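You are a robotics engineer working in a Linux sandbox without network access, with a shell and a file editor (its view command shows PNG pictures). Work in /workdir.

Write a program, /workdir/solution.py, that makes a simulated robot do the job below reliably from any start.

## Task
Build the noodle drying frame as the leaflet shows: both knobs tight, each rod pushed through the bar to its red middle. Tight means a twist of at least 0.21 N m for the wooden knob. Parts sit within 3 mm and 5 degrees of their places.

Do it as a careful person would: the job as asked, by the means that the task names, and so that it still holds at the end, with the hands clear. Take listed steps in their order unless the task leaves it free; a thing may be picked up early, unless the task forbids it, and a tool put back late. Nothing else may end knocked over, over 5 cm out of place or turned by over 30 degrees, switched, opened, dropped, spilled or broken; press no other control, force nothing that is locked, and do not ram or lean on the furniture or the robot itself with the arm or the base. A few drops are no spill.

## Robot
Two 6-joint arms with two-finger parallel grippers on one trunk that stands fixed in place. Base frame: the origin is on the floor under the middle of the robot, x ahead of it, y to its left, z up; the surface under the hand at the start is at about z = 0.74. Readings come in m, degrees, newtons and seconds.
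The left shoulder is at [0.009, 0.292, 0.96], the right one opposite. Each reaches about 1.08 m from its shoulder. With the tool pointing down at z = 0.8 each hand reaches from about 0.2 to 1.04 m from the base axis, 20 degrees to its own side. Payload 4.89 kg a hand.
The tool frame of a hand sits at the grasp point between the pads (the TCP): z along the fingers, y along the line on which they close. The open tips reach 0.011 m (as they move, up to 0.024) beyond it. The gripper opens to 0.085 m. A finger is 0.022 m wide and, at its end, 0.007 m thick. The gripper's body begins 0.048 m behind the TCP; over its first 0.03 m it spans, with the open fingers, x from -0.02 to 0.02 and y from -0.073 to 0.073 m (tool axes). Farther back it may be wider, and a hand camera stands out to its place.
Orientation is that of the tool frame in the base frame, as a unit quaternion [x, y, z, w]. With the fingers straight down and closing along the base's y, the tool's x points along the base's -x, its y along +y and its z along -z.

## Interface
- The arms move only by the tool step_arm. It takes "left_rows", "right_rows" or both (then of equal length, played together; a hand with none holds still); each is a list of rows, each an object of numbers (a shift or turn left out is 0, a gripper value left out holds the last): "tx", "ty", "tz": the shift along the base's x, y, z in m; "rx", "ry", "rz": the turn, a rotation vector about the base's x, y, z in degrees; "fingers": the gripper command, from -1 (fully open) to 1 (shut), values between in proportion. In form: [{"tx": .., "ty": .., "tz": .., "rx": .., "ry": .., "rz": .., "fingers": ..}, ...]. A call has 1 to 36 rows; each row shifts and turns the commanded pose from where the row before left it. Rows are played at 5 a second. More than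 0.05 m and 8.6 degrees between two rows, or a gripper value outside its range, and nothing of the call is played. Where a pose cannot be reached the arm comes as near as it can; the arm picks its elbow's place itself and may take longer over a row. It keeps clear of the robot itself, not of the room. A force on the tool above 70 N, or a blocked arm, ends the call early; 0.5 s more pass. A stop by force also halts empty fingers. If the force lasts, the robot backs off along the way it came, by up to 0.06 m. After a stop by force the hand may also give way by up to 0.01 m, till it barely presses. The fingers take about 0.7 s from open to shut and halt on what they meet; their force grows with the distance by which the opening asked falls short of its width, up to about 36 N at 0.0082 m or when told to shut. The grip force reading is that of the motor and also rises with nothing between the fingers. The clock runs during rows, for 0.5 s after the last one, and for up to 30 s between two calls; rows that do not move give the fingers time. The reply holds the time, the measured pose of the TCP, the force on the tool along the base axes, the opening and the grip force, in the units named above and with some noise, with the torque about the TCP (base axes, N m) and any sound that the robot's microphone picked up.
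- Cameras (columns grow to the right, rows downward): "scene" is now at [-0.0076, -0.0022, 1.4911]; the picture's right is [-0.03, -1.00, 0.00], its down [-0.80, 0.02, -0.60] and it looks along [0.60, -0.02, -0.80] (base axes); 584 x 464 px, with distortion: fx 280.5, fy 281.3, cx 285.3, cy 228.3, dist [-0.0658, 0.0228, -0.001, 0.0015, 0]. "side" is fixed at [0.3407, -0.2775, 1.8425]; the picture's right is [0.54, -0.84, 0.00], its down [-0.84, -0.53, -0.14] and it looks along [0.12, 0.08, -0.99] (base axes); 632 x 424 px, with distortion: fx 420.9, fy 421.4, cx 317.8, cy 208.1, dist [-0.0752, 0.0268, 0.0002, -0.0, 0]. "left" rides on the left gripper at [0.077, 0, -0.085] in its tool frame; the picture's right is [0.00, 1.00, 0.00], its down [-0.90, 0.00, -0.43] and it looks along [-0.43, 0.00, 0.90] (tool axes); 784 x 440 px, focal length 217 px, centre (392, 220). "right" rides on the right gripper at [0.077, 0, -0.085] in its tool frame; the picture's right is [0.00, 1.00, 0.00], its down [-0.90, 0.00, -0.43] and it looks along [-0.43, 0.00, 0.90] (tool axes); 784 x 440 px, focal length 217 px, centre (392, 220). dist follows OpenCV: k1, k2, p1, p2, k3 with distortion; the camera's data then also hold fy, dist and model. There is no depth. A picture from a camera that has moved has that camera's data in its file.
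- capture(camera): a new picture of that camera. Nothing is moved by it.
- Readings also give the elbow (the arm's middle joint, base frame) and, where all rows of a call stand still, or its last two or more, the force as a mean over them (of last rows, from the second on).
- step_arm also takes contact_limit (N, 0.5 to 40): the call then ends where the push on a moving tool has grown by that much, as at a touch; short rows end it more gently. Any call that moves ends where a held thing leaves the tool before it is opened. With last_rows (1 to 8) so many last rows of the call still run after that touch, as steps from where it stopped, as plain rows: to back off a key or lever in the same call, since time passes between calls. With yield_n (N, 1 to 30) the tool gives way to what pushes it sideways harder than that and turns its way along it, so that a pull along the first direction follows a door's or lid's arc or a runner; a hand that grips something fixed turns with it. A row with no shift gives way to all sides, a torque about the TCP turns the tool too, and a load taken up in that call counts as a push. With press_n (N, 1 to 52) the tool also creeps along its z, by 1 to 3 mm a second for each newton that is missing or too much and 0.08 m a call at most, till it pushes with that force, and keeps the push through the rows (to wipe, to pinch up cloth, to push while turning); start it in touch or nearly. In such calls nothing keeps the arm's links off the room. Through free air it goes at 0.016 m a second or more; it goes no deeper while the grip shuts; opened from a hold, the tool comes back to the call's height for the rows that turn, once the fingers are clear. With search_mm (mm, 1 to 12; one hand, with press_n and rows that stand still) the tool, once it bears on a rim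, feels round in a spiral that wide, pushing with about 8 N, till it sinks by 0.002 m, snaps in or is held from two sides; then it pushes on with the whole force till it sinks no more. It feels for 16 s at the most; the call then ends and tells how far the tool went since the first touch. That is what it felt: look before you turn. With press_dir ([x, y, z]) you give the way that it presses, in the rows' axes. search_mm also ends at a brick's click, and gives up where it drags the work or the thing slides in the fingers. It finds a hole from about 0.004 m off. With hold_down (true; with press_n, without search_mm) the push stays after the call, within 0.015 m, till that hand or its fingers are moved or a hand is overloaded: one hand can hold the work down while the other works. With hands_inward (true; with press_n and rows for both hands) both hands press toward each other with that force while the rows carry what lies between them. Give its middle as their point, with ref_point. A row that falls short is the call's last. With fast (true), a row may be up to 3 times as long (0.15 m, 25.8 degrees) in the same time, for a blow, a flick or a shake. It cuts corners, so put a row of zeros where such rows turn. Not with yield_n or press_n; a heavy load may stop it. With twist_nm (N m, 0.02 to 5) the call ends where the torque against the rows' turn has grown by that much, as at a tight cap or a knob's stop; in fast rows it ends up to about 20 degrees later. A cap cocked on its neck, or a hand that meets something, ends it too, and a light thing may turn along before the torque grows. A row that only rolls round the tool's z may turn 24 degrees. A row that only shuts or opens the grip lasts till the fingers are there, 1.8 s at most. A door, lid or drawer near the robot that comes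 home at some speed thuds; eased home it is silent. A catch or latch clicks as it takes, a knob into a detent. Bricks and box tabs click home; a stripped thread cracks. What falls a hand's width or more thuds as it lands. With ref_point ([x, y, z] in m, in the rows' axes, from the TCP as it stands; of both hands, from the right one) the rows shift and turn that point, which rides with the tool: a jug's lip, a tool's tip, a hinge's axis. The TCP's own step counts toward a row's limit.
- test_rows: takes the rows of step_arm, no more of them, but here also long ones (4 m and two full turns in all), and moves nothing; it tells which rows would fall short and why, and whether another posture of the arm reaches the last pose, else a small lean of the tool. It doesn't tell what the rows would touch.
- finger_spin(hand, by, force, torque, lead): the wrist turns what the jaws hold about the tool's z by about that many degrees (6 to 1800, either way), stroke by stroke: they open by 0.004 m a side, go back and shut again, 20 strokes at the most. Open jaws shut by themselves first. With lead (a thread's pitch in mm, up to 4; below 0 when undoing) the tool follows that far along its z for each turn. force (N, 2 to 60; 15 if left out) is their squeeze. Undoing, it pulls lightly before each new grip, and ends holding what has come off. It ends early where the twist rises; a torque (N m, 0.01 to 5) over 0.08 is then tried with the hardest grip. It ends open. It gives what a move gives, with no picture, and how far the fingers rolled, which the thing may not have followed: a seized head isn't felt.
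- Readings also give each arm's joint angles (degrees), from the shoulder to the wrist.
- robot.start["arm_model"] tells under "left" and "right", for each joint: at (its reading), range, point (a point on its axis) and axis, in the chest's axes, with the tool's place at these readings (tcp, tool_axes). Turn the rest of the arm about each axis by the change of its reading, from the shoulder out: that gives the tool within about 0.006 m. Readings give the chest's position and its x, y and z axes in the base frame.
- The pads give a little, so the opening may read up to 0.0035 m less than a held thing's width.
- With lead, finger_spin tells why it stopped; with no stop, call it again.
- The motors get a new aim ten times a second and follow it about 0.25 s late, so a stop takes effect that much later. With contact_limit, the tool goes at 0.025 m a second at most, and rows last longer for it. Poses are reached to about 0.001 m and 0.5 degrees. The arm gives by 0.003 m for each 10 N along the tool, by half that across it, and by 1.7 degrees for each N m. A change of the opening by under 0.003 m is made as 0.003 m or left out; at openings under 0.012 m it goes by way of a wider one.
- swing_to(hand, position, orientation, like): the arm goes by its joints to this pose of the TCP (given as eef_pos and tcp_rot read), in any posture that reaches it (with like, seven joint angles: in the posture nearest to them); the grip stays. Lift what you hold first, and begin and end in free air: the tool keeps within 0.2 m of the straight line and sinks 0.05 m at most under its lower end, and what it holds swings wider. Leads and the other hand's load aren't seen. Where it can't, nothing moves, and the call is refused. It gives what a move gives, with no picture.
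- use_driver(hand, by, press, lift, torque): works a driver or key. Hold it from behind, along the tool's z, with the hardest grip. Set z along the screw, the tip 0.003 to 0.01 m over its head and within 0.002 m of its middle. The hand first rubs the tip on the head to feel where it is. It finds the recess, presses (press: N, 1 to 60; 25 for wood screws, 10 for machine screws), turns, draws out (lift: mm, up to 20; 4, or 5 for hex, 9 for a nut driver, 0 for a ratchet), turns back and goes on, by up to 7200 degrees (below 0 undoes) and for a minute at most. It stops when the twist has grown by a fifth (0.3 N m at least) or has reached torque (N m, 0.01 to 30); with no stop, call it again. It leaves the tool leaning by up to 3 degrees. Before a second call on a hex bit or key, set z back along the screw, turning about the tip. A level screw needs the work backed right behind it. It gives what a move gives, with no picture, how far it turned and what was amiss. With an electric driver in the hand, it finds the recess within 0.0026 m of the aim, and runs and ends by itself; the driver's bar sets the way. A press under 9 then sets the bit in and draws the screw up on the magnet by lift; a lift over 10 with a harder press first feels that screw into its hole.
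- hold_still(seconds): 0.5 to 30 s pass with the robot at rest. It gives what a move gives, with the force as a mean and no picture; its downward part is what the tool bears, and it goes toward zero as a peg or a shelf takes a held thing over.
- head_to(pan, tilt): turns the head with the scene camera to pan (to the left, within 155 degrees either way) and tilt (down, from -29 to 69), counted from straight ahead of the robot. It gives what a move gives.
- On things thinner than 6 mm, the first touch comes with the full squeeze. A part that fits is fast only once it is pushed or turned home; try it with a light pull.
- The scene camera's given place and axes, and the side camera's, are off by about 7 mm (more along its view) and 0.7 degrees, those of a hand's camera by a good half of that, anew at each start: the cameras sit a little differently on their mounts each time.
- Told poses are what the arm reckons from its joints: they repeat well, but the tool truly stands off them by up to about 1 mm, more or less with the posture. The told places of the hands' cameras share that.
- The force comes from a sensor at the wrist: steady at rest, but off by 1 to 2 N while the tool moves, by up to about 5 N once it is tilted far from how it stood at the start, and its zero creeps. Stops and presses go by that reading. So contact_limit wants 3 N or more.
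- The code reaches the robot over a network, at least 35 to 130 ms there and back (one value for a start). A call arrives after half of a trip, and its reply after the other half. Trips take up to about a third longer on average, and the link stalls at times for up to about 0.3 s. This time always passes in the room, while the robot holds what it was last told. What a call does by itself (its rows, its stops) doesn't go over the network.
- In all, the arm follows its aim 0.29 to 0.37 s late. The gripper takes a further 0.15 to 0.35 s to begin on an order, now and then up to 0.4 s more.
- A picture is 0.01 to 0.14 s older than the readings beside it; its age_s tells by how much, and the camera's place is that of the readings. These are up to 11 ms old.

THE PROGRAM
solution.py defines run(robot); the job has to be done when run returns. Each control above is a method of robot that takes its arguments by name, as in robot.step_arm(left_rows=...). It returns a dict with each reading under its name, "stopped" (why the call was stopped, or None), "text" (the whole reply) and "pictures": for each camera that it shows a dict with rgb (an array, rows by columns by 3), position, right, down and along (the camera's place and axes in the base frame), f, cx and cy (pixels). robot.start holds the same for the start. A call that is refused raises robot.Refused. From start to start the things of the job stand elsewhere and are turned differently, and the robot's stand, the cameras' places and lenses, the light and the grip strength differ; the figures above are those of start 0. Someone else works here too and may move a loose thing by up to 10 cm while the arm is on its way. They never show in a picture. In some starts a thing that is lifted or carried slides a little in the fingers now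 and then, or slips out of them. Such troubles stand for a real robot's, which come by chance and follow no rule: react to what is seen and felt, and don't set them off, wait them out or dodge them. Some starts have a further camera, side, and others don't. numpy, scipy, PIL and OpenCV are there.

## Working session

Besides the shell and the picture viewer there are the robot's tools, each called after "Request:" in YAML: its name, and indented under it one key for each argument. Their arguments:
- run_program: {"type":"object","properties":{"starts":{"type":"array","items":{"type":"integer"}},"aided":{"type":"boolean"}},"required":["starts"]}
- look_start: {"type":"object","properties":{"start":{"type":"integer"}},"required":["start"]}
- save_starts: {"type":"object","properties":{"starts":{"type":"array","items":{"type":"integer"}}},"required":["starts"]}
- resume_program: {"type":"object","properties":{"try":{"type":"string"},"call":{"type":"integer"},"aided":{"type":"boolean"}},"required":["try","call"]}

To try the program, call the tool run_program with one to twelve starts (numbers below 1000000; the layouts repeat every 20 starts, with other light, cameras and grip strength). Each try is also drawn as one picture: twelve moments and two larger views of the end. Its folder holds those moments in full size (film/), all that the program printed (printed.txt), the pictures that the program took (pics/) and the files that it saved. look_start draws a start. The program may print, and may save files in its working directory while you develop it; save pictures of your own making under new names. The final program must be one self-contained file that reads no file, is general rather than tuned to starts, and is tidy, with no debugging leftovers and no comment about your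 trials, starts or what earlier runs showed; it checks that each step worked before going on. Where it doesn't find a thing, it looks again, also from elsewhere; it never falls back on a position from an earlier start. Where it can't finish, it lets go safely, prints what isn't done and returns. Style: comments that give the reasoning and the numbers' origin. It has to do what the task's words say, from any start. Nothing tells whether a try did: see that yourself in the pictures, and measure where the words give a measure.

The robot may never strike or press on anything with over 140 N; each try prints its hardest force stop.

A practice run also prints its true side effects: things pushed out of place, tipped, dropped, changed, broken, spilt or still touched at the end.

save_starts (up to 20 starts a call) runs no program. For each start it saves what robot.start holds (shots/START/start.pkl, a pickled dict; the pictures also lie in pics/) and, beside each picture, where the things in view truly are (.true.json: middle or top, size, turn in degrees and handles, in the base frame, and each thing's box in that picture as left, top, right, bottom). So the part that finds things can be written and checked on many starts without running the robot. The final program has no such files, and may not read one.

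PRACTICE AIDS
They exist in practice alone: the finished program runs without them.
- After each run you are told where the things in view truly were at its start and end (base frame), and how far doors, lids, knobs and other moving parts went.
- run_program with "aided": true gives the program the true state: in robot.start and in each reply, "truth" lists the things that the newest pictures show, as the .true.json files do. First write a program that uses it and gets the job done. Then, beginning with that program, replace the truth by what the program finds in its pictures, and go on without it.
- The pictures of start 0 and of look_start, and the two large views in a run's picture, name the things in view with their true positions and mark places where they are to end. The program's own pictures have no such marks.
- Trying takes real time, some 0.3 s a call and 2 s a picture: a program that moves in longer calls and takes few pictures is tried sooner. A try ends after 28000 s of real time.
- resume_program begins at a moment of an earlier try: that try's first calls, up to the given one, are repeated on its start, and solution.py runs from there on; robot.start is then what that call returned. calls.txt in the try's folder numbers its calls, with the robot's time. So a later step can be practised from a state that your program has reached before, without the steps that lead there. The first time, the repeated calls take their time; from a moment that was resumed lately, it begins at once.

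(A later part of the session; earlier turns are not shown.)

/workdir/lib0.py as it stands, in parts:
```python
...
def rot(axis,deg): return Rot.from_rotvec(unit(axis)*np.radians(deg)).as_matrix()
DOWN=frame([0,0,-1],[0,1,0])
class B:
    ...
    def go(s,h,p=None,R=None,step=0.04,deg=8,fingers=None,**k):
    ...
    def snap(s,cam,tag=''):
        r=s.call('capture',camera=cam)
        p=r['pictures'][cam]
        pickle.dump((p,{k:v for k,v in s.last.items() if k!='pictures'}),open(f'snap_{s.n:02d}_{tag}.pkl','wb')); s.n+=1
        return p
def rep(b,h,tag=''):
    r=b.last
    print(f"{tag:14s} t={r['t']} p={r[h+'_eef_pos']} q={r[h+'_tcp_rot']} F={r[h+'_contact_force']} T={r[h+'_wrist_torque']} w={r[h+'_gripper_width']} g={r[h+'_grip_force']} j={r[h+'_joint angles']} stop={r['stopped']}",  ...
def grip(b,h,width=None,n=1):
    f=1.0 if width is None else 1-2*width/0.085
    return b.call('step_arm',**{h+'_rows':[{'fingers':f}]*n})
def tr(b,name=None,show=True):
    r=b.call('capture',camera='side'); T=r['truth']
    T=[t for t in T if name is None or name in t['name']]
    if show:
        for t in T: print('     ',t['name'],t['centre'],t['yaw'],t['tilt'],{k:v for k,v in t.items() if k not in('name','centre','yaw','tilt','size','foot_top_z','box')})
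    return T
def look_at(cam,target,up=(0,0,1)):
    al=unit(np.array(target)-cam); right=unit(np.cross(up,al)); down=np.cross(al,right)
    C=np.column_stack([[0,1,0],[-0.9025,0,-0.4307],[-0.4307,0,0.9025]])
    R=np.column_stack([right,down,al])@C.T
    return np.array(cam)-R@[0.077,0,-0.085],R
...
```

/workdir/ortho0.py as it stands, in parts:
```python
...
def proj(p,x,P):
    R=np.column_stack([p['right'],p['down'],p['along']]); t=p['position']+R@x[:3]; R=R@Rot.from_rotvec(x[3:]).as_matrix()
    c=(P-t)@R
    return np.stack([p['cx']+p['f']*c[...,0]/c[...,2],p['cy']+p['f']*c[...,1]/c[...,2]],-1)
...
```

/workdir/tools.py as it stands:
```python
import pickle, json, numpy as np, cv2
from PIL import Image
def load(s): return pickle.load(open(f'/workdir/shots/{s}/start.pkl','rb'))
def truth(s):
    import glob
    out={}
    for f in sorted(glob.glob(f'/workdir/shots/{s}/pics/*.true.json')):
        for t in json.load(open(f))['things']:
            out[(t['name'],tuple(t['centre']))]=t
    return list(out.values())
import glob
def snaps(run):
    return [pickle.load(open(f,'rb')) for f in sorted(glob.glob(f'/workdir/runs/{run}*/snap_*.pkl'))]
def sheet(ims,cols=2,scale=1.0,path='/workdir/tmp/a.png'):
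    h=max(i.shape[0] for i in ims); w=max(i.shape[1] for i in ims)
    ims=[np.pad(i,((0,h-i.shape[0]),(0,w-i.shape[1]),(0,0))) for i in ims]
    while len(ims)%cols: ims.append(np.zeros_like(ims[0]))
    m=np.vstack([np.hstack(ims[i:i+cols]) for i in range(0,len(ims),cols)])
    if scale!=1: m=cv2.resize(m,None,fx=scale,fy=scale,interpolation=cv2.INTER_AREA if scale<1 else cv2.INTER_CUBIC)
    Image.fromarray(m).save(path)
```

```bash
cd /workdir; wc -l runs/004_start0/calls.txt runs/005_start0/calls.txt; head -3 runs/004_start0/calls.txt; tail -2 runs/004_start0/calls.txt; sed -n '150,153p' runs/004_start0/calls.txt; grep -v '^      \(drying\|noodle\)' runs/005_start0/printed.txt | sed "s/ j=\[[^]]*\]//; s/ stop=None {}//; s/ stop=None {'stops.*//; s/'size.*'yaw'//; s/, 'foot.*//; s/{'name': 'drying rod', 'centre'://" | cut -c1-150 | sed 's/ q=\[[^]]*\]//; s/ w=0.0096 g=3.*//' | head -100
```

```text
  245 runs/004_start0/calls.txt
  340 runs/005_start0/calls.txt
  585 total
1 1.3 s step_arm
2 3.1 s step_arm
3 4.6 s step_arm
244 614.5 s step_arm
245 614.5 s capture
150 153.1 s step_arm
151 153.1 s capture
152 153.2 s capture
153 154.3 s step_arm
vantage        t=160.4 p=[0.4611, 0.2201, 0.9901] F=[-0.3, 0.9, -0.1] T=[-0.11, -0.04, 0.05] w=0.0556 g=0.2
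grip           t=169.4 p=[0.5006, -0.2673, 0.7824] F=[-0.6, -1.1, 0.3] T=[0.1, -0.08, 0.02]
 [0.55, -0.267, 0.771], : -90.0, 'tilt': 90
front          t=180.6 p=[0.3264, 0.0508, 0.9962] F=[-0.5, 0.0, -0.2] T=[0.0, -0.06, 0.0]
[0.3301     0.05054034 0.99540868]
 [0.376, 0.051, 0.985], : -90.0, 'tilt': 90
      holed bar [0.505, -0.05, 0.984] -90.0 0 {}
in -0.002      t=182.3 p=[0.3283, 0.0509, 0.9961] F=[-0.6, 0.3, 0.2] T=[-0.05, -0.07, 0.01]
in 0.000       t=183.8 p=[0.3303, 0.0508, 0.9962] F=[-0.6, 0.4, 0.2] T=[-0.08, -0.08, 0.01]
in 0.002       t=185.3 p=[0.3322, 0.0508, 0.9962] F=[-0.6, 0.4, 0.3] T=[-0.07, -0.08, 0.01]
in 0.004       t=186.8 p=[0.334, 0.0508, 0.9962] F=[-0.5, 0.3, 0.0] T=[-0.09, -0.03, -0.02]
in 0.006       t=188.3 p=[0.3356, 0.0504, 0.9961] F=[-0.6, 0.2, 0.2] T=[-0.08, -0.07, -0.01]
in 0.008       t=189.7 p=[0.3377, 0.0505, 0.9962] F=[-0.5, 0.2, 0.3] T=[-0.06, -0.07, -0.01]
in 0.010       t=191.2 p=[0.3395, 0.0505, 0.9957] F=[-0.9, 0.2, 0.5] T=[-0.07, -0.16, -0.03]
in 0.015       t=192.7 p=[0.3445, 0.0501, 0.9963] F=[-0.6, -0.1, 0.6] T=[-0.04, -0.11, -0.02]
in 0.020       t=194.2 p=[0.3495, 0.0506, 0.9961] F=[-1.0, 0.0, 0.1] T=[-0.09, -0.15, -0.06]
in 0.028       t=195.7 p=[0.3577, 0.0505, 0.9962] F=[-0.7, -0.1, -0.2] T=[-0.02, -0.07, -0.02]
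in 0.035       t=197.1 p=[0.3648, 0.0501, 0.9959] F=[-0.6, 0.4, -0.5] T=[-0.1, -0.03, -0.02]
in 0.050       t=198.6 p=[0.3787, 0.0509, 0.9975] F=[-5.3, 1.4, 3.3] T=[-0.11, -0.05, -0.11]
in 0.065       t=200.1 p=[0.3913, 0.0517, 1.0018] F=[-12.6, 1.2, 14.0] T=[0.0, 0.11, -0.29] w=0.01 g=36.1
      holed bar [0.541, -0.05, 0.987] -91.0 5 {}
 [0.44, 0.051, 0.99], : -91.0, 'tilt': 89
open           t=203.1 p=[0.389, 0.0523, 1.0035] F=[0.0, 0.4, 0.0] T=[-0.06, 0.01, 0.01] w=0.0252 g=0.1
 [0.42, 0.051, 0.98], : -90.0, 'tilt': 93
grip           t=216.0 p=[0.5003, -0.3026, 0.7833] F=[0.0, 0.3, 0.2] T=[-0.05, 0.02, 0.01]
 [0.55, -0.303, 0.771], : -90.0, 'tilt': 90
front          t=227.0 p=[0.326, 0.0113, 0.996] F=[-0.3, 0.3, -0.1] T=[-0.05, -0.04, 0.01]
[0.32979968 0.0112612  0.9963    ]
 [0.375, 0.011, 0.983], : -90.0, 'tilt': 89
      holed bar [0.505, -0.05, 0.984] -90.0 0 {}
in -0.002      t=228.7 p=[0.3272, 0.0115, 0.9966] F=[-0.2, 0.3, 0.1] T=[-0.06, -0.01, 0.01]
in 0.000       t=230.2 p=[0.3292, 0.0112, 0.9965] F=[0.2, 0.2, 0.1] T=[-0.06, 0.04, 0.02]
in 0.002       t=231.7 p=[0.3313, 0.0112, 0.9966] F=[-0.2, 0.3, 0.0] T=[-0.07, -0.02, 0.01]
in 0.004       t=233.2 p=[0.3332, 0.0113, 0.9967] F=[-0.2, 0.3, 0.3] T=[-0.05, -0.02, 0.02]
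in 0.006       t=234.7 p=[0.3355, 0.0112, 0.9969] F=[-0.7, 0.4, 0.6] T=[-0.06, -0.11, 0.02]
in 0.008       t=236.1 p=[0.3377, 0.0112, 0.9969] F=[-0.4, 0.5, 0.6] T=[-0.09, -0.09, 0.02]
in 0.010       t=237.6 p=[0.3396, 0.0113, 0.9967] F=[-0.6, 0.8, 1.2] T=[-0.12, -0.18, 0.02]
in 0.015       t=239.1 p=[0.3446, 0.0111, 0.9968] F=[-0.2, 0.4, 0.8] T=[-0.07, -0.11, 0.01]
in 0.020       t=240.6 p=[0.3498, 0.0109, 0.996] F=[-0.1, 0.4, -0.1] T=[-0.07, 0.01, 0.01]
in 0.028       t=242.1 p=[0.3569, 0.0108, 0.9967] F=[-0.2, 0.6, -0.4] T=[-0.1, 0.0, 0.02]
in 0.035       t=243.5 p=[0.3653, 0.0114, 0.9968] F=[0.0, 0.4, -0.4] T=[-0.11, 0.01, -0.01]
in 0.050       t=245.0 p=[0.3797, 0.0112, 0.9965] F=[-0.2, 0.5, -0.1] T=[-0.1, -0.02, 0.01]
in 0.065       t=246.5 p=[0.395, 0.0108, 0.9961] F=[-0.2, 0.8, -0.1] T=[-0.12, -0.02, 0.01]
in 0.080       t=248.0 p=[0.4095, 0.0113, 0.9964] F=[-0.1, 0.5, 0.0] T=[-0.08, 0.0, 0.01]
in 0.095       t=249.4 p=[0.4246, 0.0107, 0.9962] F=[-0.2, 0.6, -0.2] T=[-0.11, -0.01, 0.0]
in 0.110       t=250.9 p=[0.4397, 0.0108, 0.9962] F=[0.3, 0.5, -0.2] T=[-0.08, 0.06, 0.01]
in 0.125       t=252.4 p=[0.4551, 0.0114, 0.9963] F=[-0.1, 0.1, -0.4] T=[-0.11, -0.02, 0.0]
      holed bar [0.506, -0.049, 0.984] -90.0 0 {}
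 [0.504, 0.011, 0.984], : -90.0, 'tilt': 90
open           t=254.1 p=[0.455, 0.0115, 0.9964] F=[-0.3, 0.8, 0.0] T=[-0.13, -0.04, 0.02] w=0.0252 g=0.0
 [0.504, 0.011, 0.983], : -90.0, 'tilt': 90
stopped stopped in row 3 (right hand): the force on the tool passed its limit at 120 N (the readings are from after the stop); the commanded pose is n
grip           t=267.9 p=[0.6105, -0.3377, 0.7936] F=[-14.1, 2.7, 50.5] T=[0.05, -0.1, 0.07] w=0.0092 g=35.7
 [0.551, -0.338, 0.771], : -90.0, 'tilt': 90
stopped stopped in row 2 (right hand): the held thing left the tool; the commanded pose is now the measured one
front          t=278.6 p=[0.4354, -0.03, 1.0087] F=[0.1, 0.6, -0.2] T=[-0.09, 0.03, 0.02] w=0.0 g=27.6
[ 0.44018415 -0.02941118  1.00849349]
 [0.422, 0.051, 0.98], : -90.0, 'tilt': 92
      holed bar [0.506, -0.049, 0.984] -90.0 0 {}
in -0.002      t=280.3 p=[0.4378, -0.0303, 1.0087] F=[-0.3, 0.5, 0.0] T=[-0.09, -0.03, 0.02] w=0.0 g=27.3
in 0.000       t=281.8 p=[0.4399, -0.0302, 1.0086] F=[-0.1, 0.2, -0.1] T=[-0.02, -0.02, 0.02] w=0.0 g=27.6
in 0.002       t=283.3 p=[0.4421, -0.0302, 1.009] F=[0.0, 0.5, 0.0] T=[-0.08, 0.02, 0.01] w=0.0 g=28.1
in 0.004       t=284.7 p=[0.444, -0.0303, 1.0089] F=[0.1, 0.3, 0.0] T=[-0.05, 0.02, 0.01] w=0.0 g=26.9
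in 0.006       t=286.2 p=[0.4459, -0.0295, 1.008] F=[-0.1, 0.5, -0.2] T=[-0.08, -0.01, 0.01] w=0.0 g=27.7
in 0.008       t=287.7 p=[0.4481, -0.0296, 1.0082] F=[0.0, 0.4, -0.4] T=[-0.07, 0.0, 0.01] w=0.0 g=28.1
in 0.010       t=289.2 p=[0.4497, -0.0296, 1.0083] F=[-0.2, 0.6, 0.0] T=[-0.11, -0.03, 0.01] w=0.0 g=27.7
in 0.015       t=290.7 p=[0.4543, -0.0298, 1.008] F=[-0.2, 0.9, -0.2] T=[-0.14, -0.01, 0.01] w=0.0 g=27.3
in 0.020       t=292.1 p=[0.4594, -0.0299, 1.0082] F=[0.0, 0.6, -0.1] T=[-0.09, 0.01, 0.01] w=0.0 g=27.7
in 0.028       t=293.6 p=[0.4669, -0.03, 1.0085] F=[0.0, 0.5, -0.1] T=[-0.1, 0.01, 0.01] w=0.0 g=27.8
in 0.030       t=295.1 p=[0.4698, -0.0302, 1.0084] F=[-0.3, 0.8, -0.2] T=[-0.13, -0.03, 0.02] w=0.0 g=27.9
      holed bar [0.506, -0.049, 0.984] -90.0 0 {}
 [0.504, 0.011, 0.983], : -90.0, 'tilt': 90
open           t=296.8 p=[0.4697, -0.0302, 1.0085] F=[-0.3, 0.8, -0.2] T=[-0.13, -0.02, 0.01] w=0.0248 g=0.1
 [0.504, 0.011, 0.983], : -90.0, 'tilt': 90
grip           t=309.1 p=[0.4998, -0.3738, 0.7824] F=[0.1, 0.1, 0.3] T=[-0.03, 0.05, 0.03]
 [0.55, -0.374, 0.771], : -90.0, 'tilt': 90
front          t=319.6 p=[0.3256, -0.0673, 0.995] F=[0.2, 0.2, -0.3] T=[-0.06, 0.04, 0.02]
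[ 0.3292557  -0.06738861  0.99475236]
 [0.376, -0.067, 0.984], : -90.0, 'tilt': 91
      holed bar [0.506, -0.049, 0.984] -90.0 0 {}
in -0.002      t=321.3 p=[0.3274, -0.0681, 0.9951] F=[-0.2, 0.5, -0.1] T=[-0.08, 0.0, 0.01]
in 0.000       t=322.8 p=[0.329, -0.0683, 0.9951] F=[0.3, 0.8, -0.1] T=[-0.12, 0.07, 0.01]
in 0.002       t=324.3 p=[0.3312, -0.0682, 0.9951] F=[-0.3, 0.6, -0.1] T=[-0.12, 0.0, -0.01]
in 0.004       t=326.0 p=[0.3332, -0.0674, 0.9949] F=[-0.1, 0.1, -0.2] T=[-0.1, 0.01, -0.09]
in 0.006       t=327.5 p=[0.3351, -0.0678, 0.9949] F=[-0.4, 0.1, 0.1] T=[-0.07, -0.05, -0.04]
in 0.008       t=329.0 p=[0.3373, -0.0679, 0.9953] F=[-0.1, 0.2, 0.0] T=[-0.08, -0.02, -0.01]
in 0.010       t=330.5 p=[0.3393, -0.0683, 0.9952] F=[-0.3, 0.1, 0.4] T=[-0.05, -0.07, -0.02]
in 0.015       t=331.9 p=[0.3444, -0.0676, 0.9952] F=[-0.4, 0.1, 0.3] T=[-0.11, -0.13, -0.07]
in 0.020       t=333.4 p=[0.3488, -0.0679, 0.9951] F=[-0.1, 0.0, -0.3] T=[-0.08, -0.01, -0.07]
in 0.028       t=334.9 p=[0.3566, -0.0674, 0.9954] F=[-0.9, -0.2, -0.2] T=[-0.11, -0.03, -0.09]
in 0.035       t=336.4 p=[0.364, -0.0679, 0.9948] F=[-0.2, 0.3, -1.4] T=[-0.07, 0.25, -0.02]
in 0.050       t=337.9 p=[0.3777, -0.0681, 0.9969] F=[-7.0, -1.0, 5.4] T=[-0.16, 0.13, -0.07]
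in 0.065       t=339.3 p=[0.391, -0.0678, 1.0001] F=[-12.0, -2.6, 13.2] T=[-0.12, 0.14, -0.07]
      holed bar [0.543, -0.049, 0.987] -90.0 6 {}
 [0.439, -0.068, 0.99], : -90.0, 'tilt': 89
      holed bar [0.493, -0.049, 0.984] -90.0 3 {}
      frame base [0.506, -0.05, 0.767] -90.0 0 {}
```

View /workdir/runs/005_start0/film.png

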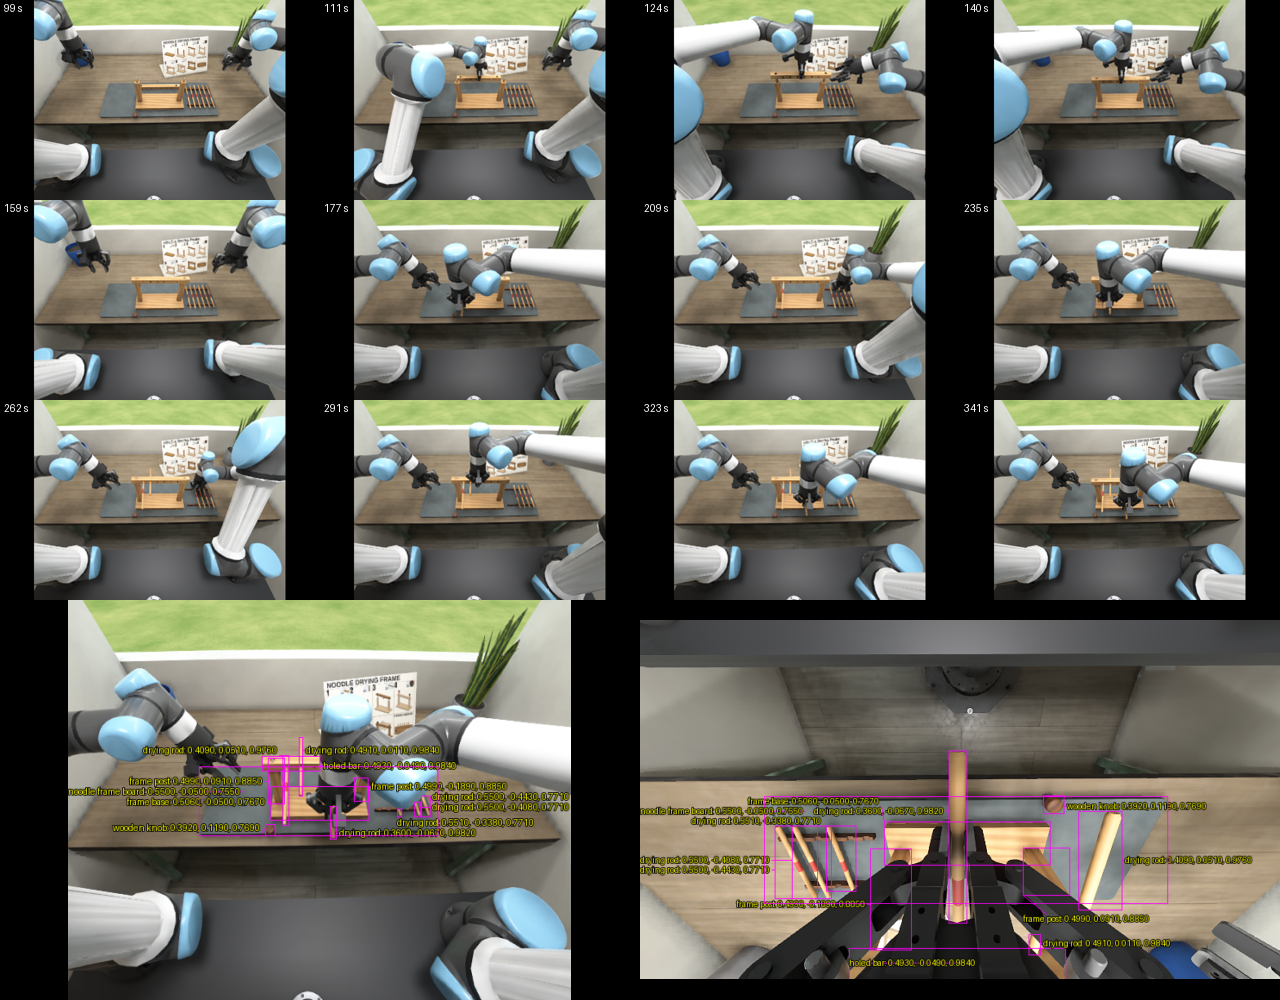

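```bash
cd /workdir; cat lib0.py > solution.py; cat >> solution.py <<'E'
def run(robot):
    b=B(robot)
    # gripper seen by the other hand
    b.go('left',[0.55,0.12,0.95],rot([0,0,1],-90)@DOWN)
    p,R=look_at([0.47,-0.14,1.05],[0.55,0.12,0.93]); b.go('right',p,R); 
    for w in (0.085,0.055,0.03,0.01,0):
        grip(b,'left',w); rep(b,'left','w'); b.snap('right')
    b.go('left',[0.55,0.12,0.95],DOWN); b.snap('right'); grip(b,'left',0.085); b.snap('right')
    b.go('right',[0.5,-0.3,1.0],DOWN)
    # knobs from the side
    for k,R0 in (([0.533,0.509,0.756],0),):
        b.go('left',[0.5,0.51,0.95],DOWN)
        b.go('left',[0.533,0.509,0.83],DOWN); b.snap('left')
        b.go('left',[0.58,0.509,0.81],DOWN); b.snap('left')
        b.go('left',[0.54,0.509,0.805],rot([0,1,0],-40)@DOWN); b.snap('left')
    b.go('left',[0.5,0.4,0.95],DOWN); b.go('left',[0.42,0.08,0.9],DOWN)
    b.go('left',[0.425,0.08,0.825],rot([0,1,0],-40)@DOWN); b.snap('left')
    b.go('left',[0.5,0.4,1.0],DOWN)
    b.go('right',[0.48,-0.255,0.82],DOWN); b.snap('right')
    b.go('right',[0.68,-0.255,0.82],DOWN); b.snap('right')
    b.go('right',[0.48,-0.255,0.82],rot([0,1,0],-30)@DOWN); b.snap('right')
    b.go('right',[0.55,-0.255,0.95],DOWN); b.snap('right')
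    tr(b,'')
E
```

```text
(no output)
```

Request:
run_program:
  starts: [7]
  aided: true

```text
start 7: the program ran to its end; ended at 49 s after 38 calls; force stops 0; side effects: none; picture: runs/006_start7/film.png
truly, at the start (base frame, m): frame post middle [0.539, 0.41, 0.766], turned -90.0 degrees; frame post middle [0.539, 0.335, 0.766], turned -90.0 degrees; holed bar middle [0.65, 0.05, 0.768], turned -90.0 degrees; drying rod middle [0.55, -0.168, 0.771], turned -90.0 degrees; drying rod middle [0.55, -0.203, 0.771], turned -90.0 degrees; drying rod middle [0.55, -0.238, 0.771], turned -90.0 degrees; drying rod middle [0.55, -0.273, 0.771], turned -90.0 degrees; drying rod middle [0.55, -0.308, 0.771], turned -90.0 degrees; drying rod middle [0.55, -0.343, 0.771], turned -90.0 degrees; wooden knob middle [0.533, 0.509, 0.756], turned 4.0 degrees; wooden knob middle [0.401, 0.08, 0.769], turned -38.0 degrees; frame base middle [0.505, 0.05, 0.767], turned -90.0 degrees; noodle drying frame leaflet middle [0.918, -0.178, 0.873], turned -107.0 degrees; noodle frame board middle [0.55, 0.05, 0.755], turned -90.0 degrees
truly, at the end (base frame, m): frame post middle [0.539, 0.41, 0.766], turned -90.0 degrees; frame post middle [0.539, 0.335, 0.766], turned -90.0 degrees; holed bar middle [0.65, 0.05, 0.768], turned -90.0 degrees; drying rod middle [0.55, -0.168, 0.771], turned -90.0 degrees; drying rod middle [0.55, -0.203, 0.771], turned -90.0 degrees; drying rod middle [0.55, -0.238, 0.771], turned -90.0 degrees; drying rod middle [0.55, -0.273, 0.771], turned -90.0 degrees; drying rod middle [0.55, -0.308, 0.771], turned -90.0 degrees; drying rod middle [0.55, -0.343, 0.771], turned -90.0 degrees; wooden knob middle [0.533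, 0.509, 0.756], turned 4.0 degrees; wooden knob middle [0.401, 0.08, 0.769], turned -38.0 degrees; frame base middle [0.505, 0.05, 0.767], turned -90.0 degrees; noodle frame board middle [0.55, 0.05, 0.755], turned -90.0 degrees; noodle drying frame leaflet middle [0.918, -0.178, 0.873], turned -107.0 degrees
w              t=7.0 p=[0.5488, 0.1196, 0.9503] q=[0.707, 0.707, -0.001, 0.001] F=[-0.1, 0.4, -0.3] T=[-0.05, 0.0, 0.01] w=0.0851 g=0.1 j=[18.0, 14.9, 0.0, 102.2, 117.1, 89.9, -71.9] stop=None {}
w              t=8.4 p=[0.5488, 0.1196, 0.9503] q=[0.707, 0.707, -0.001, 0.001] F=[0.4, 0.3, 0.0] T=[-0.03, 0.07, 0.0] w=0.0553 g=0.2 j=[18.0, 14.9, 0.0, 102.2, 117.1, 89.9, -72.0] stop=None {}
w              t=9.9 p=[0.5488, 0.1196, 0.9503] q=[0.707, 0.707, -0.001, 0.001] F=[-0.1, 0.3, -0.2] T=[-0.05, 0.01, 0.0] w=0.0304 g=0.0 j=[18.0, 14.9, 0.0, 102.2, 117.1, 89.9, -72.0] stop=None {}
w              t=11.3 p=[0.5488, 0.1196, 0.9503] q=[0.707, 0.707, -0.001, 0.001] F=[0.1, 0.8, -0.2] T=[-0.11, 0.02, 0.01] w=0.0105 g=0.1 j=[18.0, 14.9, 0.0, 102.2, 117.1, 89.9, -72.0] stop=None {}
w              t=12.8 p=[0.5488, 0.1196, 0.9503] q=[0.707, 0.707, -0.001, 0.001] F=[0.0, 0.5, 0.0] T=[-0.07, 0.01, 0.0] w=0.0 g=30.1 j=[18.0, 14.9, 0.0, 102.2, 117.1, 89.9, -72.0] stop=None {}
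      frame post [0.539, 0.41, 0.766] -90.0 90 {}
      frame post [0.539, 0.335, 0.766] -90.0 90 {}
      holed bar [0.65, 0.05, 0.768] -90.0 0 {}
      drying rod [0.55, -0.168, 0.771] -90.0 90 {}
      drying rod [0.55, -0.203, 0.771] -90.0 90 {}
      drying rod [0.55, -0.238, 0.771] -90.0 90 {}
      drying rod [0.55, -0.273, 0.771] -90.0 90 {}
      drying rod [0.55, -0.308, 0.771] -90.0 90 {}
      drying rod [0.55, -0.343, 0.771] -90.0 90 {}
      wooden knob [0.533, 0.509, 0.756] 4.0 180 {}
      wooden knob [0.401, 0.08, 0.769] -38.0 0 {}
      frame base [0.505, 0.05, 0.767] -90.0 0 {}
      noodle frame board [0.55, 0.05, 0.755] -90.0 0 {}
      noodle drying frame leaflet [0.918, -0.178, 0.873] -107.0 0 {}
```

```bash
cd /workdir; python3 -c "
from tools import *
S=snaps('006'); print(len(S)); sheet([S[i][0]['rgb'] for i in (0,4,5,7,8,9,10,11,12,13)],2,0.9)"
```

```text
15
```

View /workdir/tmp/a.png

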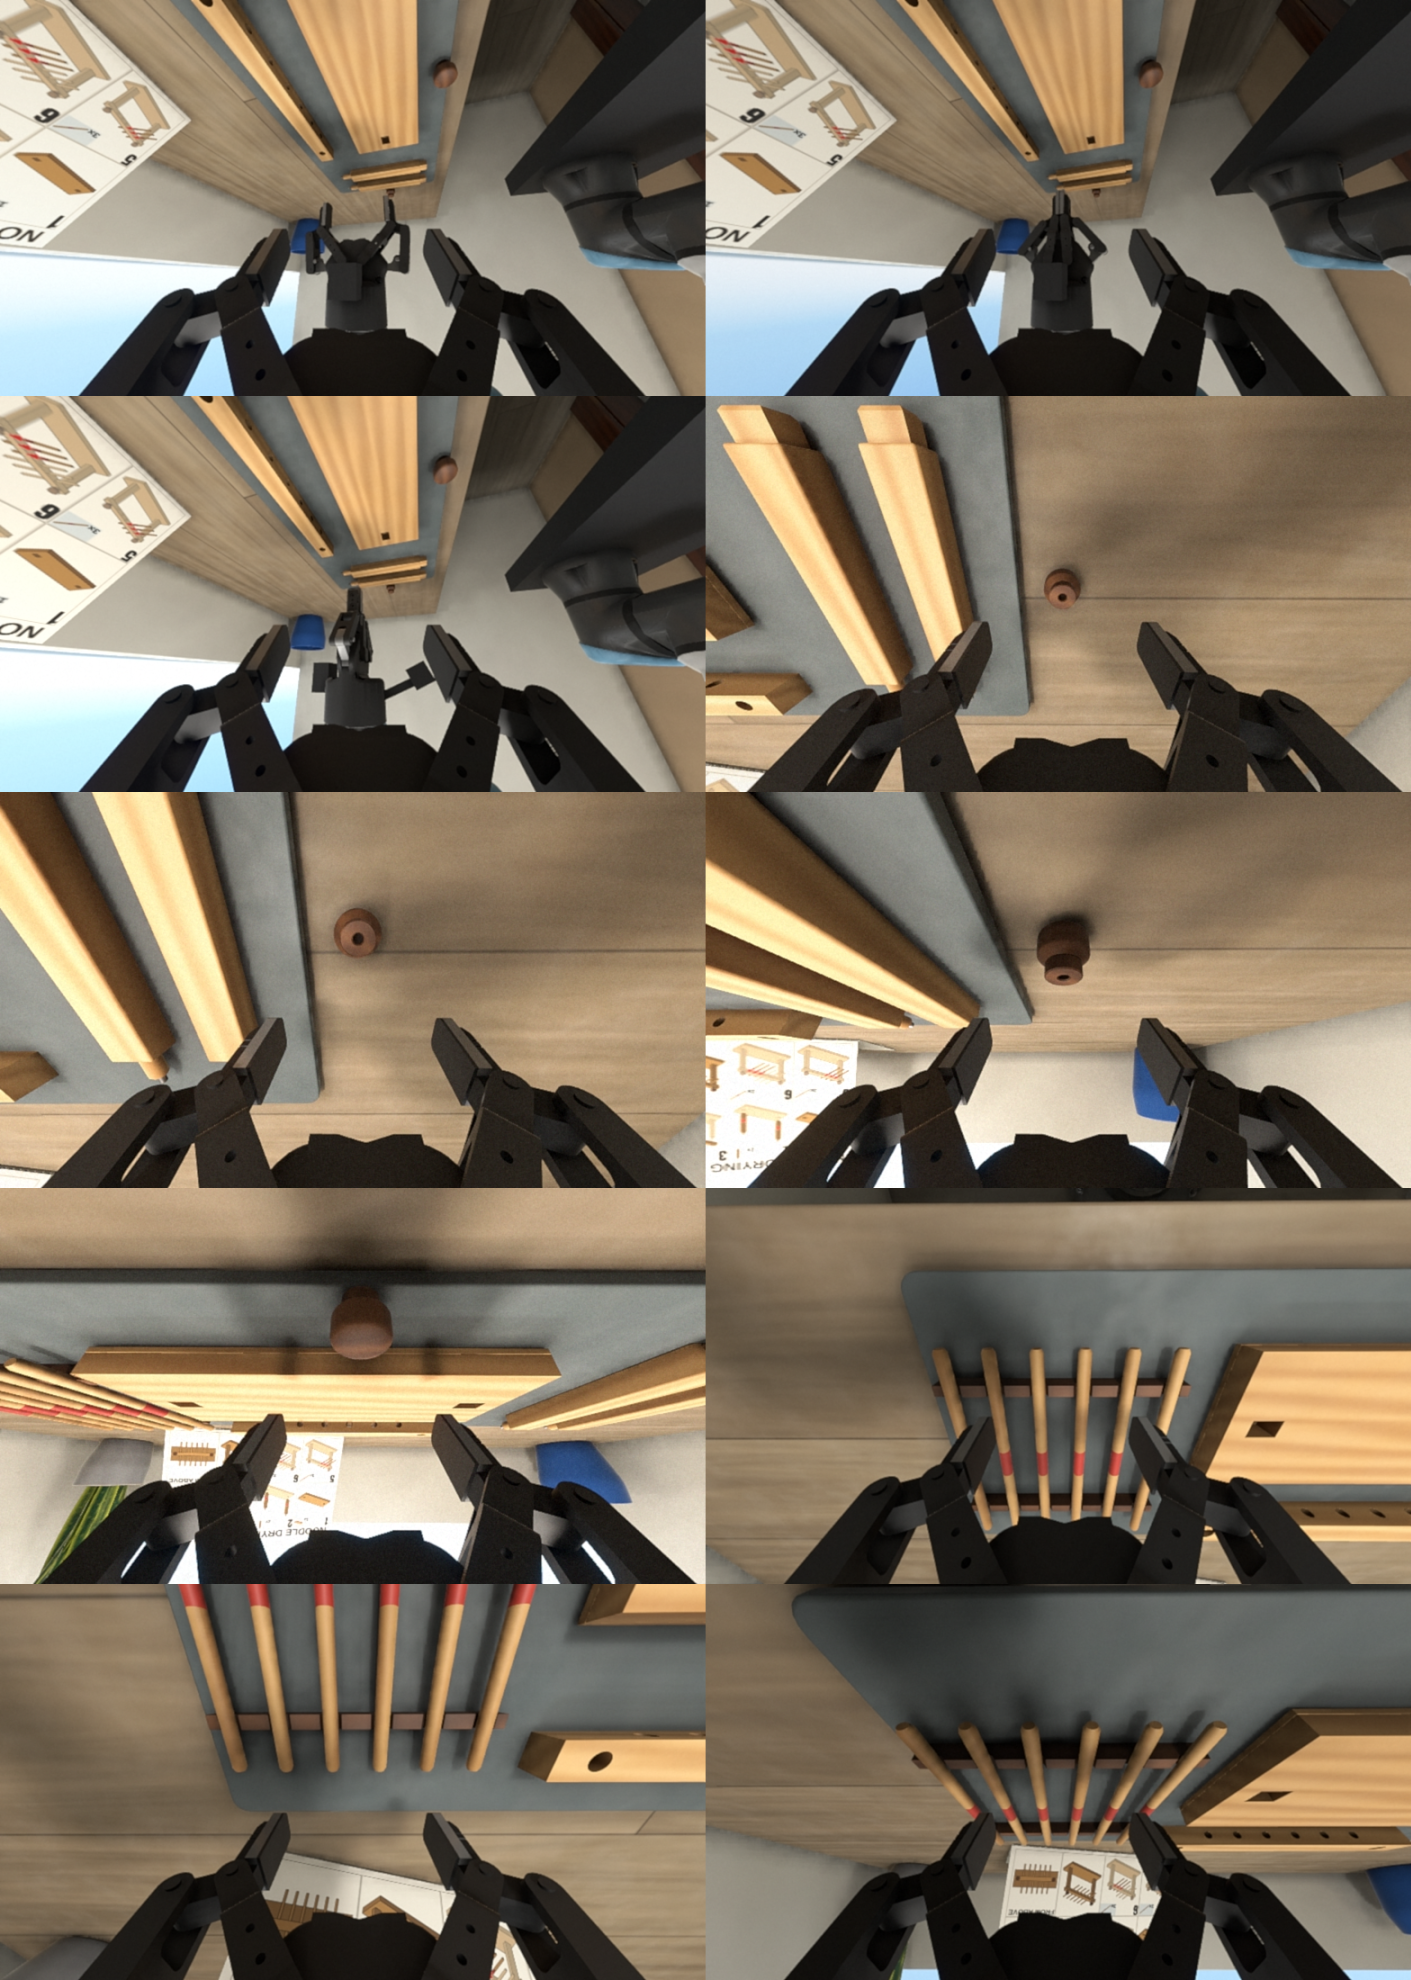

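```bash
cd /workdir; cat > m2.py <<'E'
from ortho0 import *
import ortho0
S=[s[0] for s in snaps('006')]; S0=load(7)['pictures']
r0=ortho0.rect; ortho0.rect=lambda cx,cy,*a:r0(cx,cy+.1,*a)
def calib2(views):
    P,T=map(np.vstack,zip(r0(.505,.05,.78,.065,.17),r0(.65,.05,.782,.015,.17),r0(.53,.41,.778,.095,.016),r0(.53,.335,.778,.095,.016)))
    x=np.zeros(6)
    for rng in [10,8,5,3,2,2]:
        obs=[]
        for p in views:
            u=proj(p,x,P); t=proj(p,x,P+T*1e-3)-u; t/=np.linalg.norm(t,axis=1)[:,None]; n=np.c_[-t[:,1],t[:,0]]
            ok=(u[:,0]>15)&(u[:,0]<769)&(u[:,1]>15)&(u[:,1]<425)
            g=p['rgb'][...,0].astype(float)
            s=np.arange(-rng-1,rng+1.01,.25); q=u[:,None]+s[None,:,None]*n[:,None]
            v=map_coordinates(g,[q[...,1]-.5,q[...,0]-.5],order=3,mode='nearest')
            d=np.abs(v[:,4:]-v[:,:-4]); k=d.argmax(1); ok&=(d.max(1)>15)&(v.min(1)>45)&(v.max(1)>170)
            obs.append((p,P[ok],n[ok],(u+n*s[k+2][:,None])[ok]))
        f=lambda x:np.concatenate([((proj(p,x,Q)-m)*n).sum(1) for p,Q,n,m in obs])
        r=least_squares(f,x,loss='cauchy',f_scale=rng/4,x_scale=[.001]*3+[.005]*3); x=r.x
    print(x[:3]*1e3,np.degrees(x[3:]),np.median(abs(r.fun)),len(r.fun))
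    return x
xl=calib2([S0['left']]+S[7:10]); xr=calib2([S0['right'],S[0],S[11],S[12],S[14]])
def br(p,g=.5):
    q=dict(p); q['rgb']=(255*(p['rgb']/255.)**g).astype(np.uint8); return q
def ortho2(p,x,o,ex,ey,w,h,res,step):
    a,b=np.meshgrid((np.arange(w)-w/2)*res,(np.arange(h)-h/2)*res)
    u=proj(p,x,np.array(o)+a[...,None]*np.array(ex)+b[...,None]*np.array(ey)).astype(np.float32)-.5
    im=cv2.remap(p['rgb'],u[...,0],u[...,1],cv2.INTER_CUBIC)
    for k in range(-20,21):
        c=(0,0,255) if k==0 else (0,255,0)
        X=int(w/2+k*step/res);Y=int(h/2+k*step/res)
        if 0<=X<w: im[::5,X]=c
        if 0<=Y<h: im[Y,::5]=c
    return im
g=[ortho2(br(S[i]),xr,[.549,.12,1.01],[1,0,0],[0,0,-1],400,400,.0005,.02) for i in (0,2,4,5)]
def side(p,x,c):
    d=np.array(c)-p['position']; d/=np.linalg.norm(d); ex=np.cross(d,[0,0,1]); ex/=np.linalg.norm(ex); print('elev',np.degrees(np.arcsin(d[2])))
    return ortho2(br(p,.6),x,c,ex,np.cross(d,ex),400,400,.000125,.005)
k=[side(S[10],xl,[.401,.08,.7695]),side(S[9],xl,[.533,.509,.7555]),side(S[8],xl,[.533,.509,.771]),ortho2(S[12],xr,[.645,-.273,.771],[0,1,0],[1,0,0],400,400,.000125,.005)]
r=[ortho2(S[14],xr,[.55,-.255,.771],[0,1,0],[1,0,0],400,400,.0006,.01),ortho2(S[11],xr,[.46,-.19,.771],[0,1,0],[1,0,0],400,400,.00025,.01),ortho2(S[13],xr,[.47,-.19,.766],[0,1,0],[0,0,-1],400,400,.00025,.005),ortho2(S[14],xr,[.55,-.238,.771],[0,1,0],[1,0,0],400,400,.000125,.005)]
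sheet(g+k+r,4)
E
python3 m2.py
```

```text
[-4.40756222  5.95137339  7.00234239] [ 0.00228364 -0.11899704  0.02244505] 0.2580598843721304 1309
[-1.28154983  0.34018199 -3.52772548] [-0.67130651 -0.44802485  0.14860809] 0.2450924810460676 1117
elev -38.33306662299561
elev -31.371058359435967
elev -75.70838426346343
```

View /workdir/tmp/a.png

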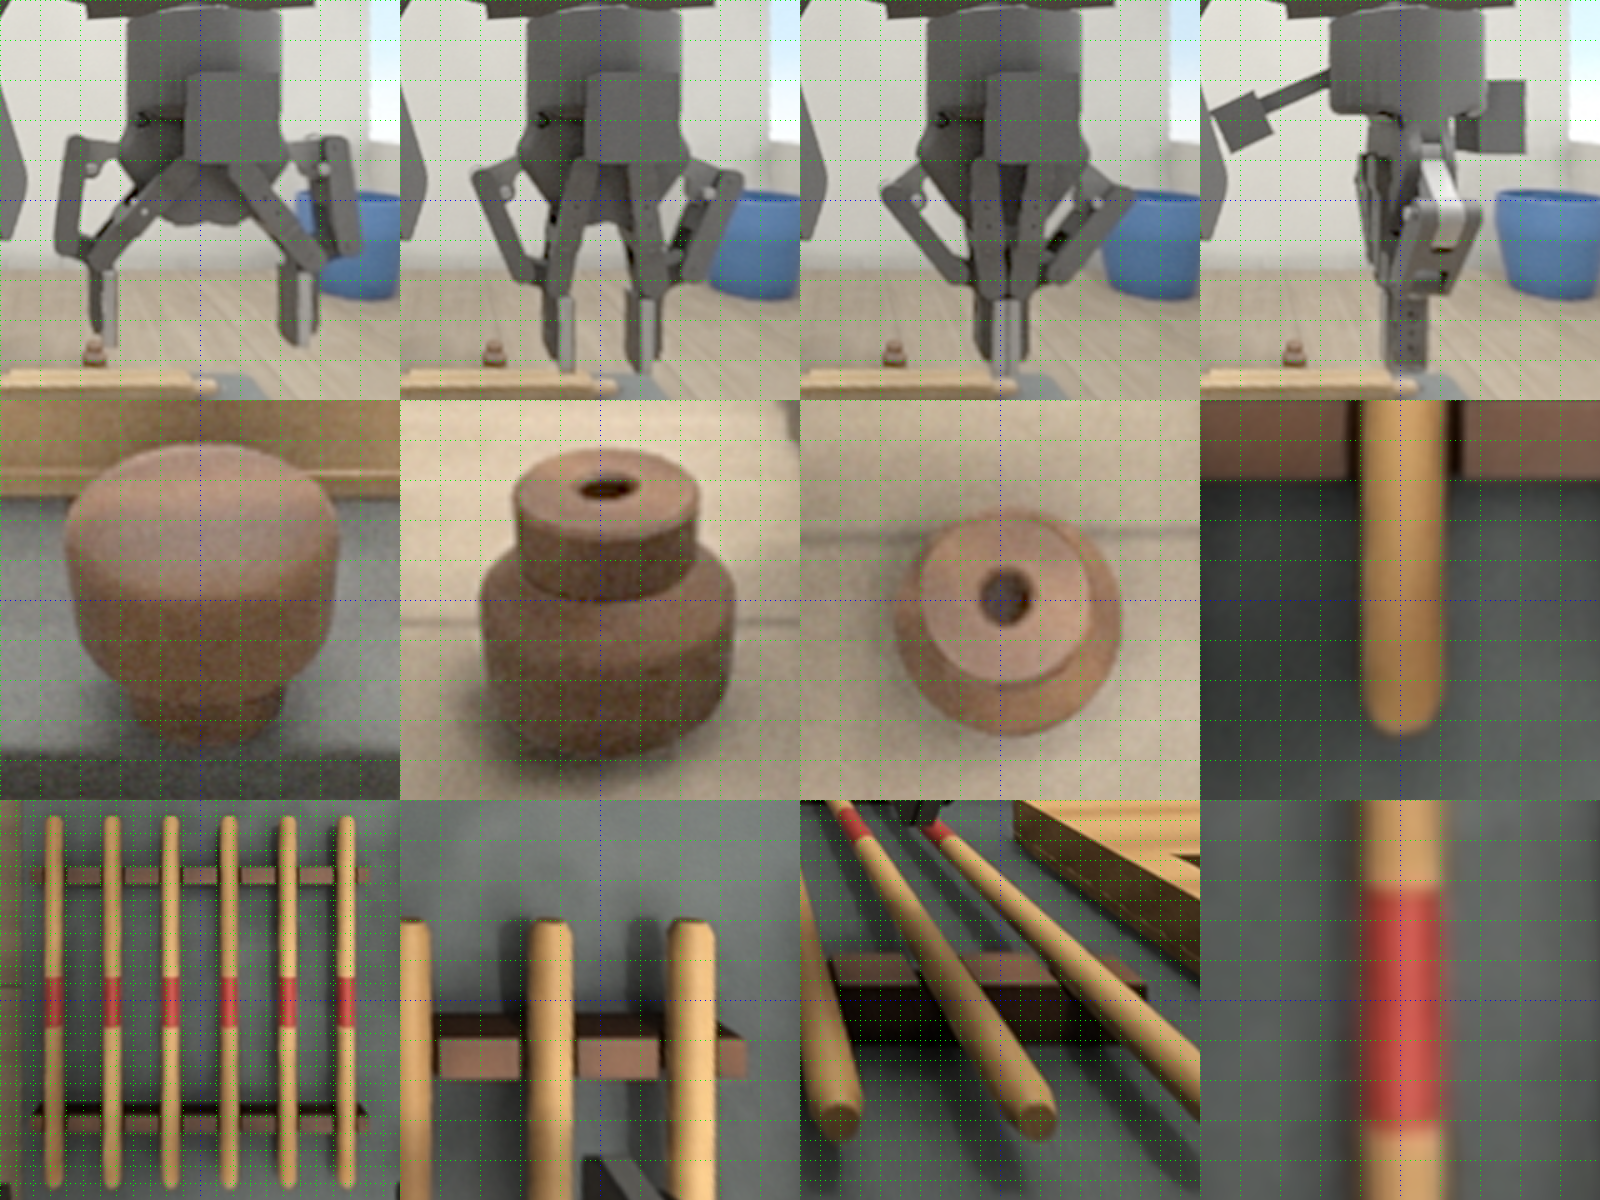

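```bash
cd /workdir; cat > col.py <<'E'
from tools import *
def pr(p,P):
    c=(np.array(P)-p['position'])@np.column_stack([p['right'],p['down'],p['along']]); x=c[:2]/c[2]
    if 'dist' in p: r2=x@x; x=x*(1+p['dist'][0]*r2+p['dist'][1]*r2*r2)
    return int(p['cx']+p['f']*x[0]),int(p['cy']+p['f']*x[1])
D={}
for s in range(20):
    d=load(s);T=truth(s); b=np.array([t for t in T if t['name']=='frame base'][0]['centre'])
    pts={'pine':[b+[dx,dy,.013] for dx in(-.03,0,.03) for dy in(-.08,0,.08)],'board':[b+[dx,dy,-.013] for dx in(-.09,.16) for dy in(-.3,-.24,.22,.39)],
      'table':[b+[dx,dy,-.027] for dx in(-.145,.0,.1) for dy in(-.55,.55)],'knob':[np.array(t['centre'])+[0,0,.005] for t in T if 'knob' in t['name']],
      'red':[np.array(t['centre']) for t in T if 'rod' in t['name']],'rod':[np.array(t['centre'])+[.045,0,0] for t in T if 'rod' in t['name']]}
    for c,p in d['pictures'].items():
        if c=='side': continue
        im=cv2.blur(p['rgb'].astype(float),(2,2)); v={}
        for k,P in pts.items():
            u=[pr(p,q) for q in P]; u=[im[y,x] for x,y in u if 0<=x<im.shape[1] and 0<=y<(im.shape[0] if c=='scene' else 255)]
            if u: v[k]=np.median(u,0) if k!='knob' else u[0]
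        if 'board' in v:
            for k in v: D.setdefault((k,c=='scene'),[]).append(np.r_[v[k],v['board']])
f=lambda a:np.round(np.percentile(a,[3,15,50,85,97]),2)
for k,a in sorted(D.items()):
    a=np.array(a); R,G,B=a[:,:3].T; print(k,len(a),np.median(a[:,:3],0).round())
    print('    raw ln(R/G)',f(np.log(R/G)),'ln(G/B)',f(np.log(G/B)),'R',f(R))
    n=a[:,:3]/a[:,3:]; R,G,B=n.T
    print('    rel ln(R/G)',f(np.log(R/G)),'ln(G/B)',f(np.log(G/B)),'G',f(G))
E
python3 col.py
```

```text
('board', False) 40 [104. 107. 103.]
    raw ln(R/G) [-0.1  -0.07 -0.03  0.01  0.05] ln(G/B) [-0.05 -0.01  0.04  0.08  0.14] R [ 82.46  96.18 104.31 117.77 130.37]
    rel ln(R/G) [0. 0. 0. 0. 0.] ln(G/B) [0. 0. 0. 0. 0.] G [1. 1. 1. 1. 1.]
('board', True) 20 [88. 91. 88.]
    raw ln(R/G) [-0.09 -0.06 -0.03 -0.    0.04] ln(G/B) [-0.01  0.01  0.04  0.08  0.11] R [ 76.02  81.04  87.75 100.91 104.68]
    rel ln(R/G) [0. 0. 0. 0. 0.] ln(G/B) [0. 0. 0. 0. 0.] G [1. 1. 1. 1. 1.]
('knob', False) 35 [128.  94.  74.]
    raw ln(R/G) [0.24 0.27 0.32 0.39 0.44] ln(G/B) [0.15 0.18 0.25 0.35 0.42] R [ 61.8   98.98 128.25 152.05 175.95]
    rel ln(R/G) [0.26 0.3  0.35 0.4  0.47] ln(G/B) [0.1  0.14 0.19 0.28 0.38] G [0.32 0.55 0.92 1.06 1.14]
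('knob', True) 20 [106.  76.  60.]
    raw ln(R/G) [0.14 0.29 0.33 0.36 0.51] ln(G/B) [0.09 0.2  0.27 0.31 0.64] R [ 49.    94.44 106.   122.99 132.83]
    rel ln(R/G) [0.2  0.32 0.35 0.4  0.56] ln(G/B) [0.09 0.16 0.21 0.26 0.58] G [0.31 0.76 0.86 0.95 1.06]
('pine', False) 39 [227. 182. 126.]
    raw ln(R/G) [0.1  0.18 0.24 0.26 0.29] ln(G/B) [0.28 0.33 0.37 0.41 0.44] R [183.55 210.5  227.25 251.92 254.5 ]
    rel ln(R/G) [0.13 0.2  0.26 0.31 0.32] ln(G/B) [0.21 0.27 0.34 0.37 0.39] G [1.52 1.59 1.66 1.76 1.87]
('pine', True) 20 [208. 162. 108.]
    raw ln(R/G) [0.2  0.23 0.25 0.28 0.31] ln(G/B) [0.34 0.36 0.4  0.42 0.43] R [176.74 189.92 208.12 228.22 232.72]
    rel ln(R/G) [0.25 0.26 0.28 0.3  0.31] ln(G/B) [0.3  0.32 0.35 0.38 0.38] G [1.65 1.7  1.75 1.86 1.87]
('red', False) 39 [159.  72.  65.]
    raw ln(R/G) [0.25 0.6  0.81 0.93 1.01] ln(G/B) [0.02 0.05 0.11 0.15 0.21] R [ 77.12 108.05 158.75 205.72 224.89]
    rel ln(R/G) [0.28 0.62 0.84 0.95 1.04] ln(G/B) [-0.01  0.01  0.08  0.11  0.13] G [0.39 0.44 0.72 0.84 0.88]
('red', True) 20 [105.  70.  63.]
    raw ln(R/G) [-0.05  0.01  0.44  0.74  0.76] ln(G/B) [-0.02  0.04  0.09  0.13  0.17] R [ 63.94  77.84 105.19 144.85 173.49]
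    rel ln(R/G) [0.04 0.06 0.44 0.79 0.8 ] ln(G/B) [-0.04 -0.02  0.03  0.09  0.15] G [0.68 0.72 0.77 0.82 0.92]
('rod', False) 39 [167. 132.  92.]
    raw ln(R/G) [0.07 0.16 0.24 0.28 0.33] ln(G/B) [0.1  0.26 0.38 0.41 0.46] R [ 68.47 112.94 166.75 211.95 240.87]
    rel ln(R/G) [0.15 0.2  0.26 0.31 0.34] ln(G/B) [0.05 0.25 0.34 0.38 0.42] G [0.52 0.83 1.25 1.55 1.64]
('rod', True) 20 [99. 84. 69.]
    raw ln(R/G) [-0.04  0.06  0.21  0.23  0.25] ln(G/B) [0.04 0.1  0.3  0.34 0.36] R [ 43.21  55.05  98.94 162.34 194.8 ]
    rel ln(R/G) [0.03 0.1  0.22 0.26 0.27] ln(G/B) [0.   0.05 0.27 0.3  0.32] G [0.45 0.58 0.89 1.48 1.54]
('table', False) 39 [127. 112.  91.]
    raw ln(R/G) [0.09 0.11 0.14 0.17 0.21] ln(G/B) [0.16 0.19 0.22 0.26 0.27] R [105.14 113.61 126.75 149.9  162.74]
    rel ln(R/G) [0.11 0.14 0.18 0.2  0.21] ln(G/B) [0.12 0.14 0.19 0.21 0.22] G [0.93 0.96 1.01 1.15 1.22]
('table', True) 20 [107.  93.  75.]
    raw ln(R/G) [0.11 0.12 0.15 0.19 0.21] ln(G/B) [0.16 0.19 0.23 0.27 0.28] R [ 93.7   98.76 106.81 124.02 129.77]
    rel ln(R/G) [0.15 0.16 0.18 0.2  0.21] ln(G/B) [0.14 0.15 0.19 0.21 0.21] G [0.95 0.97 1.02 1.08 1.13]
```

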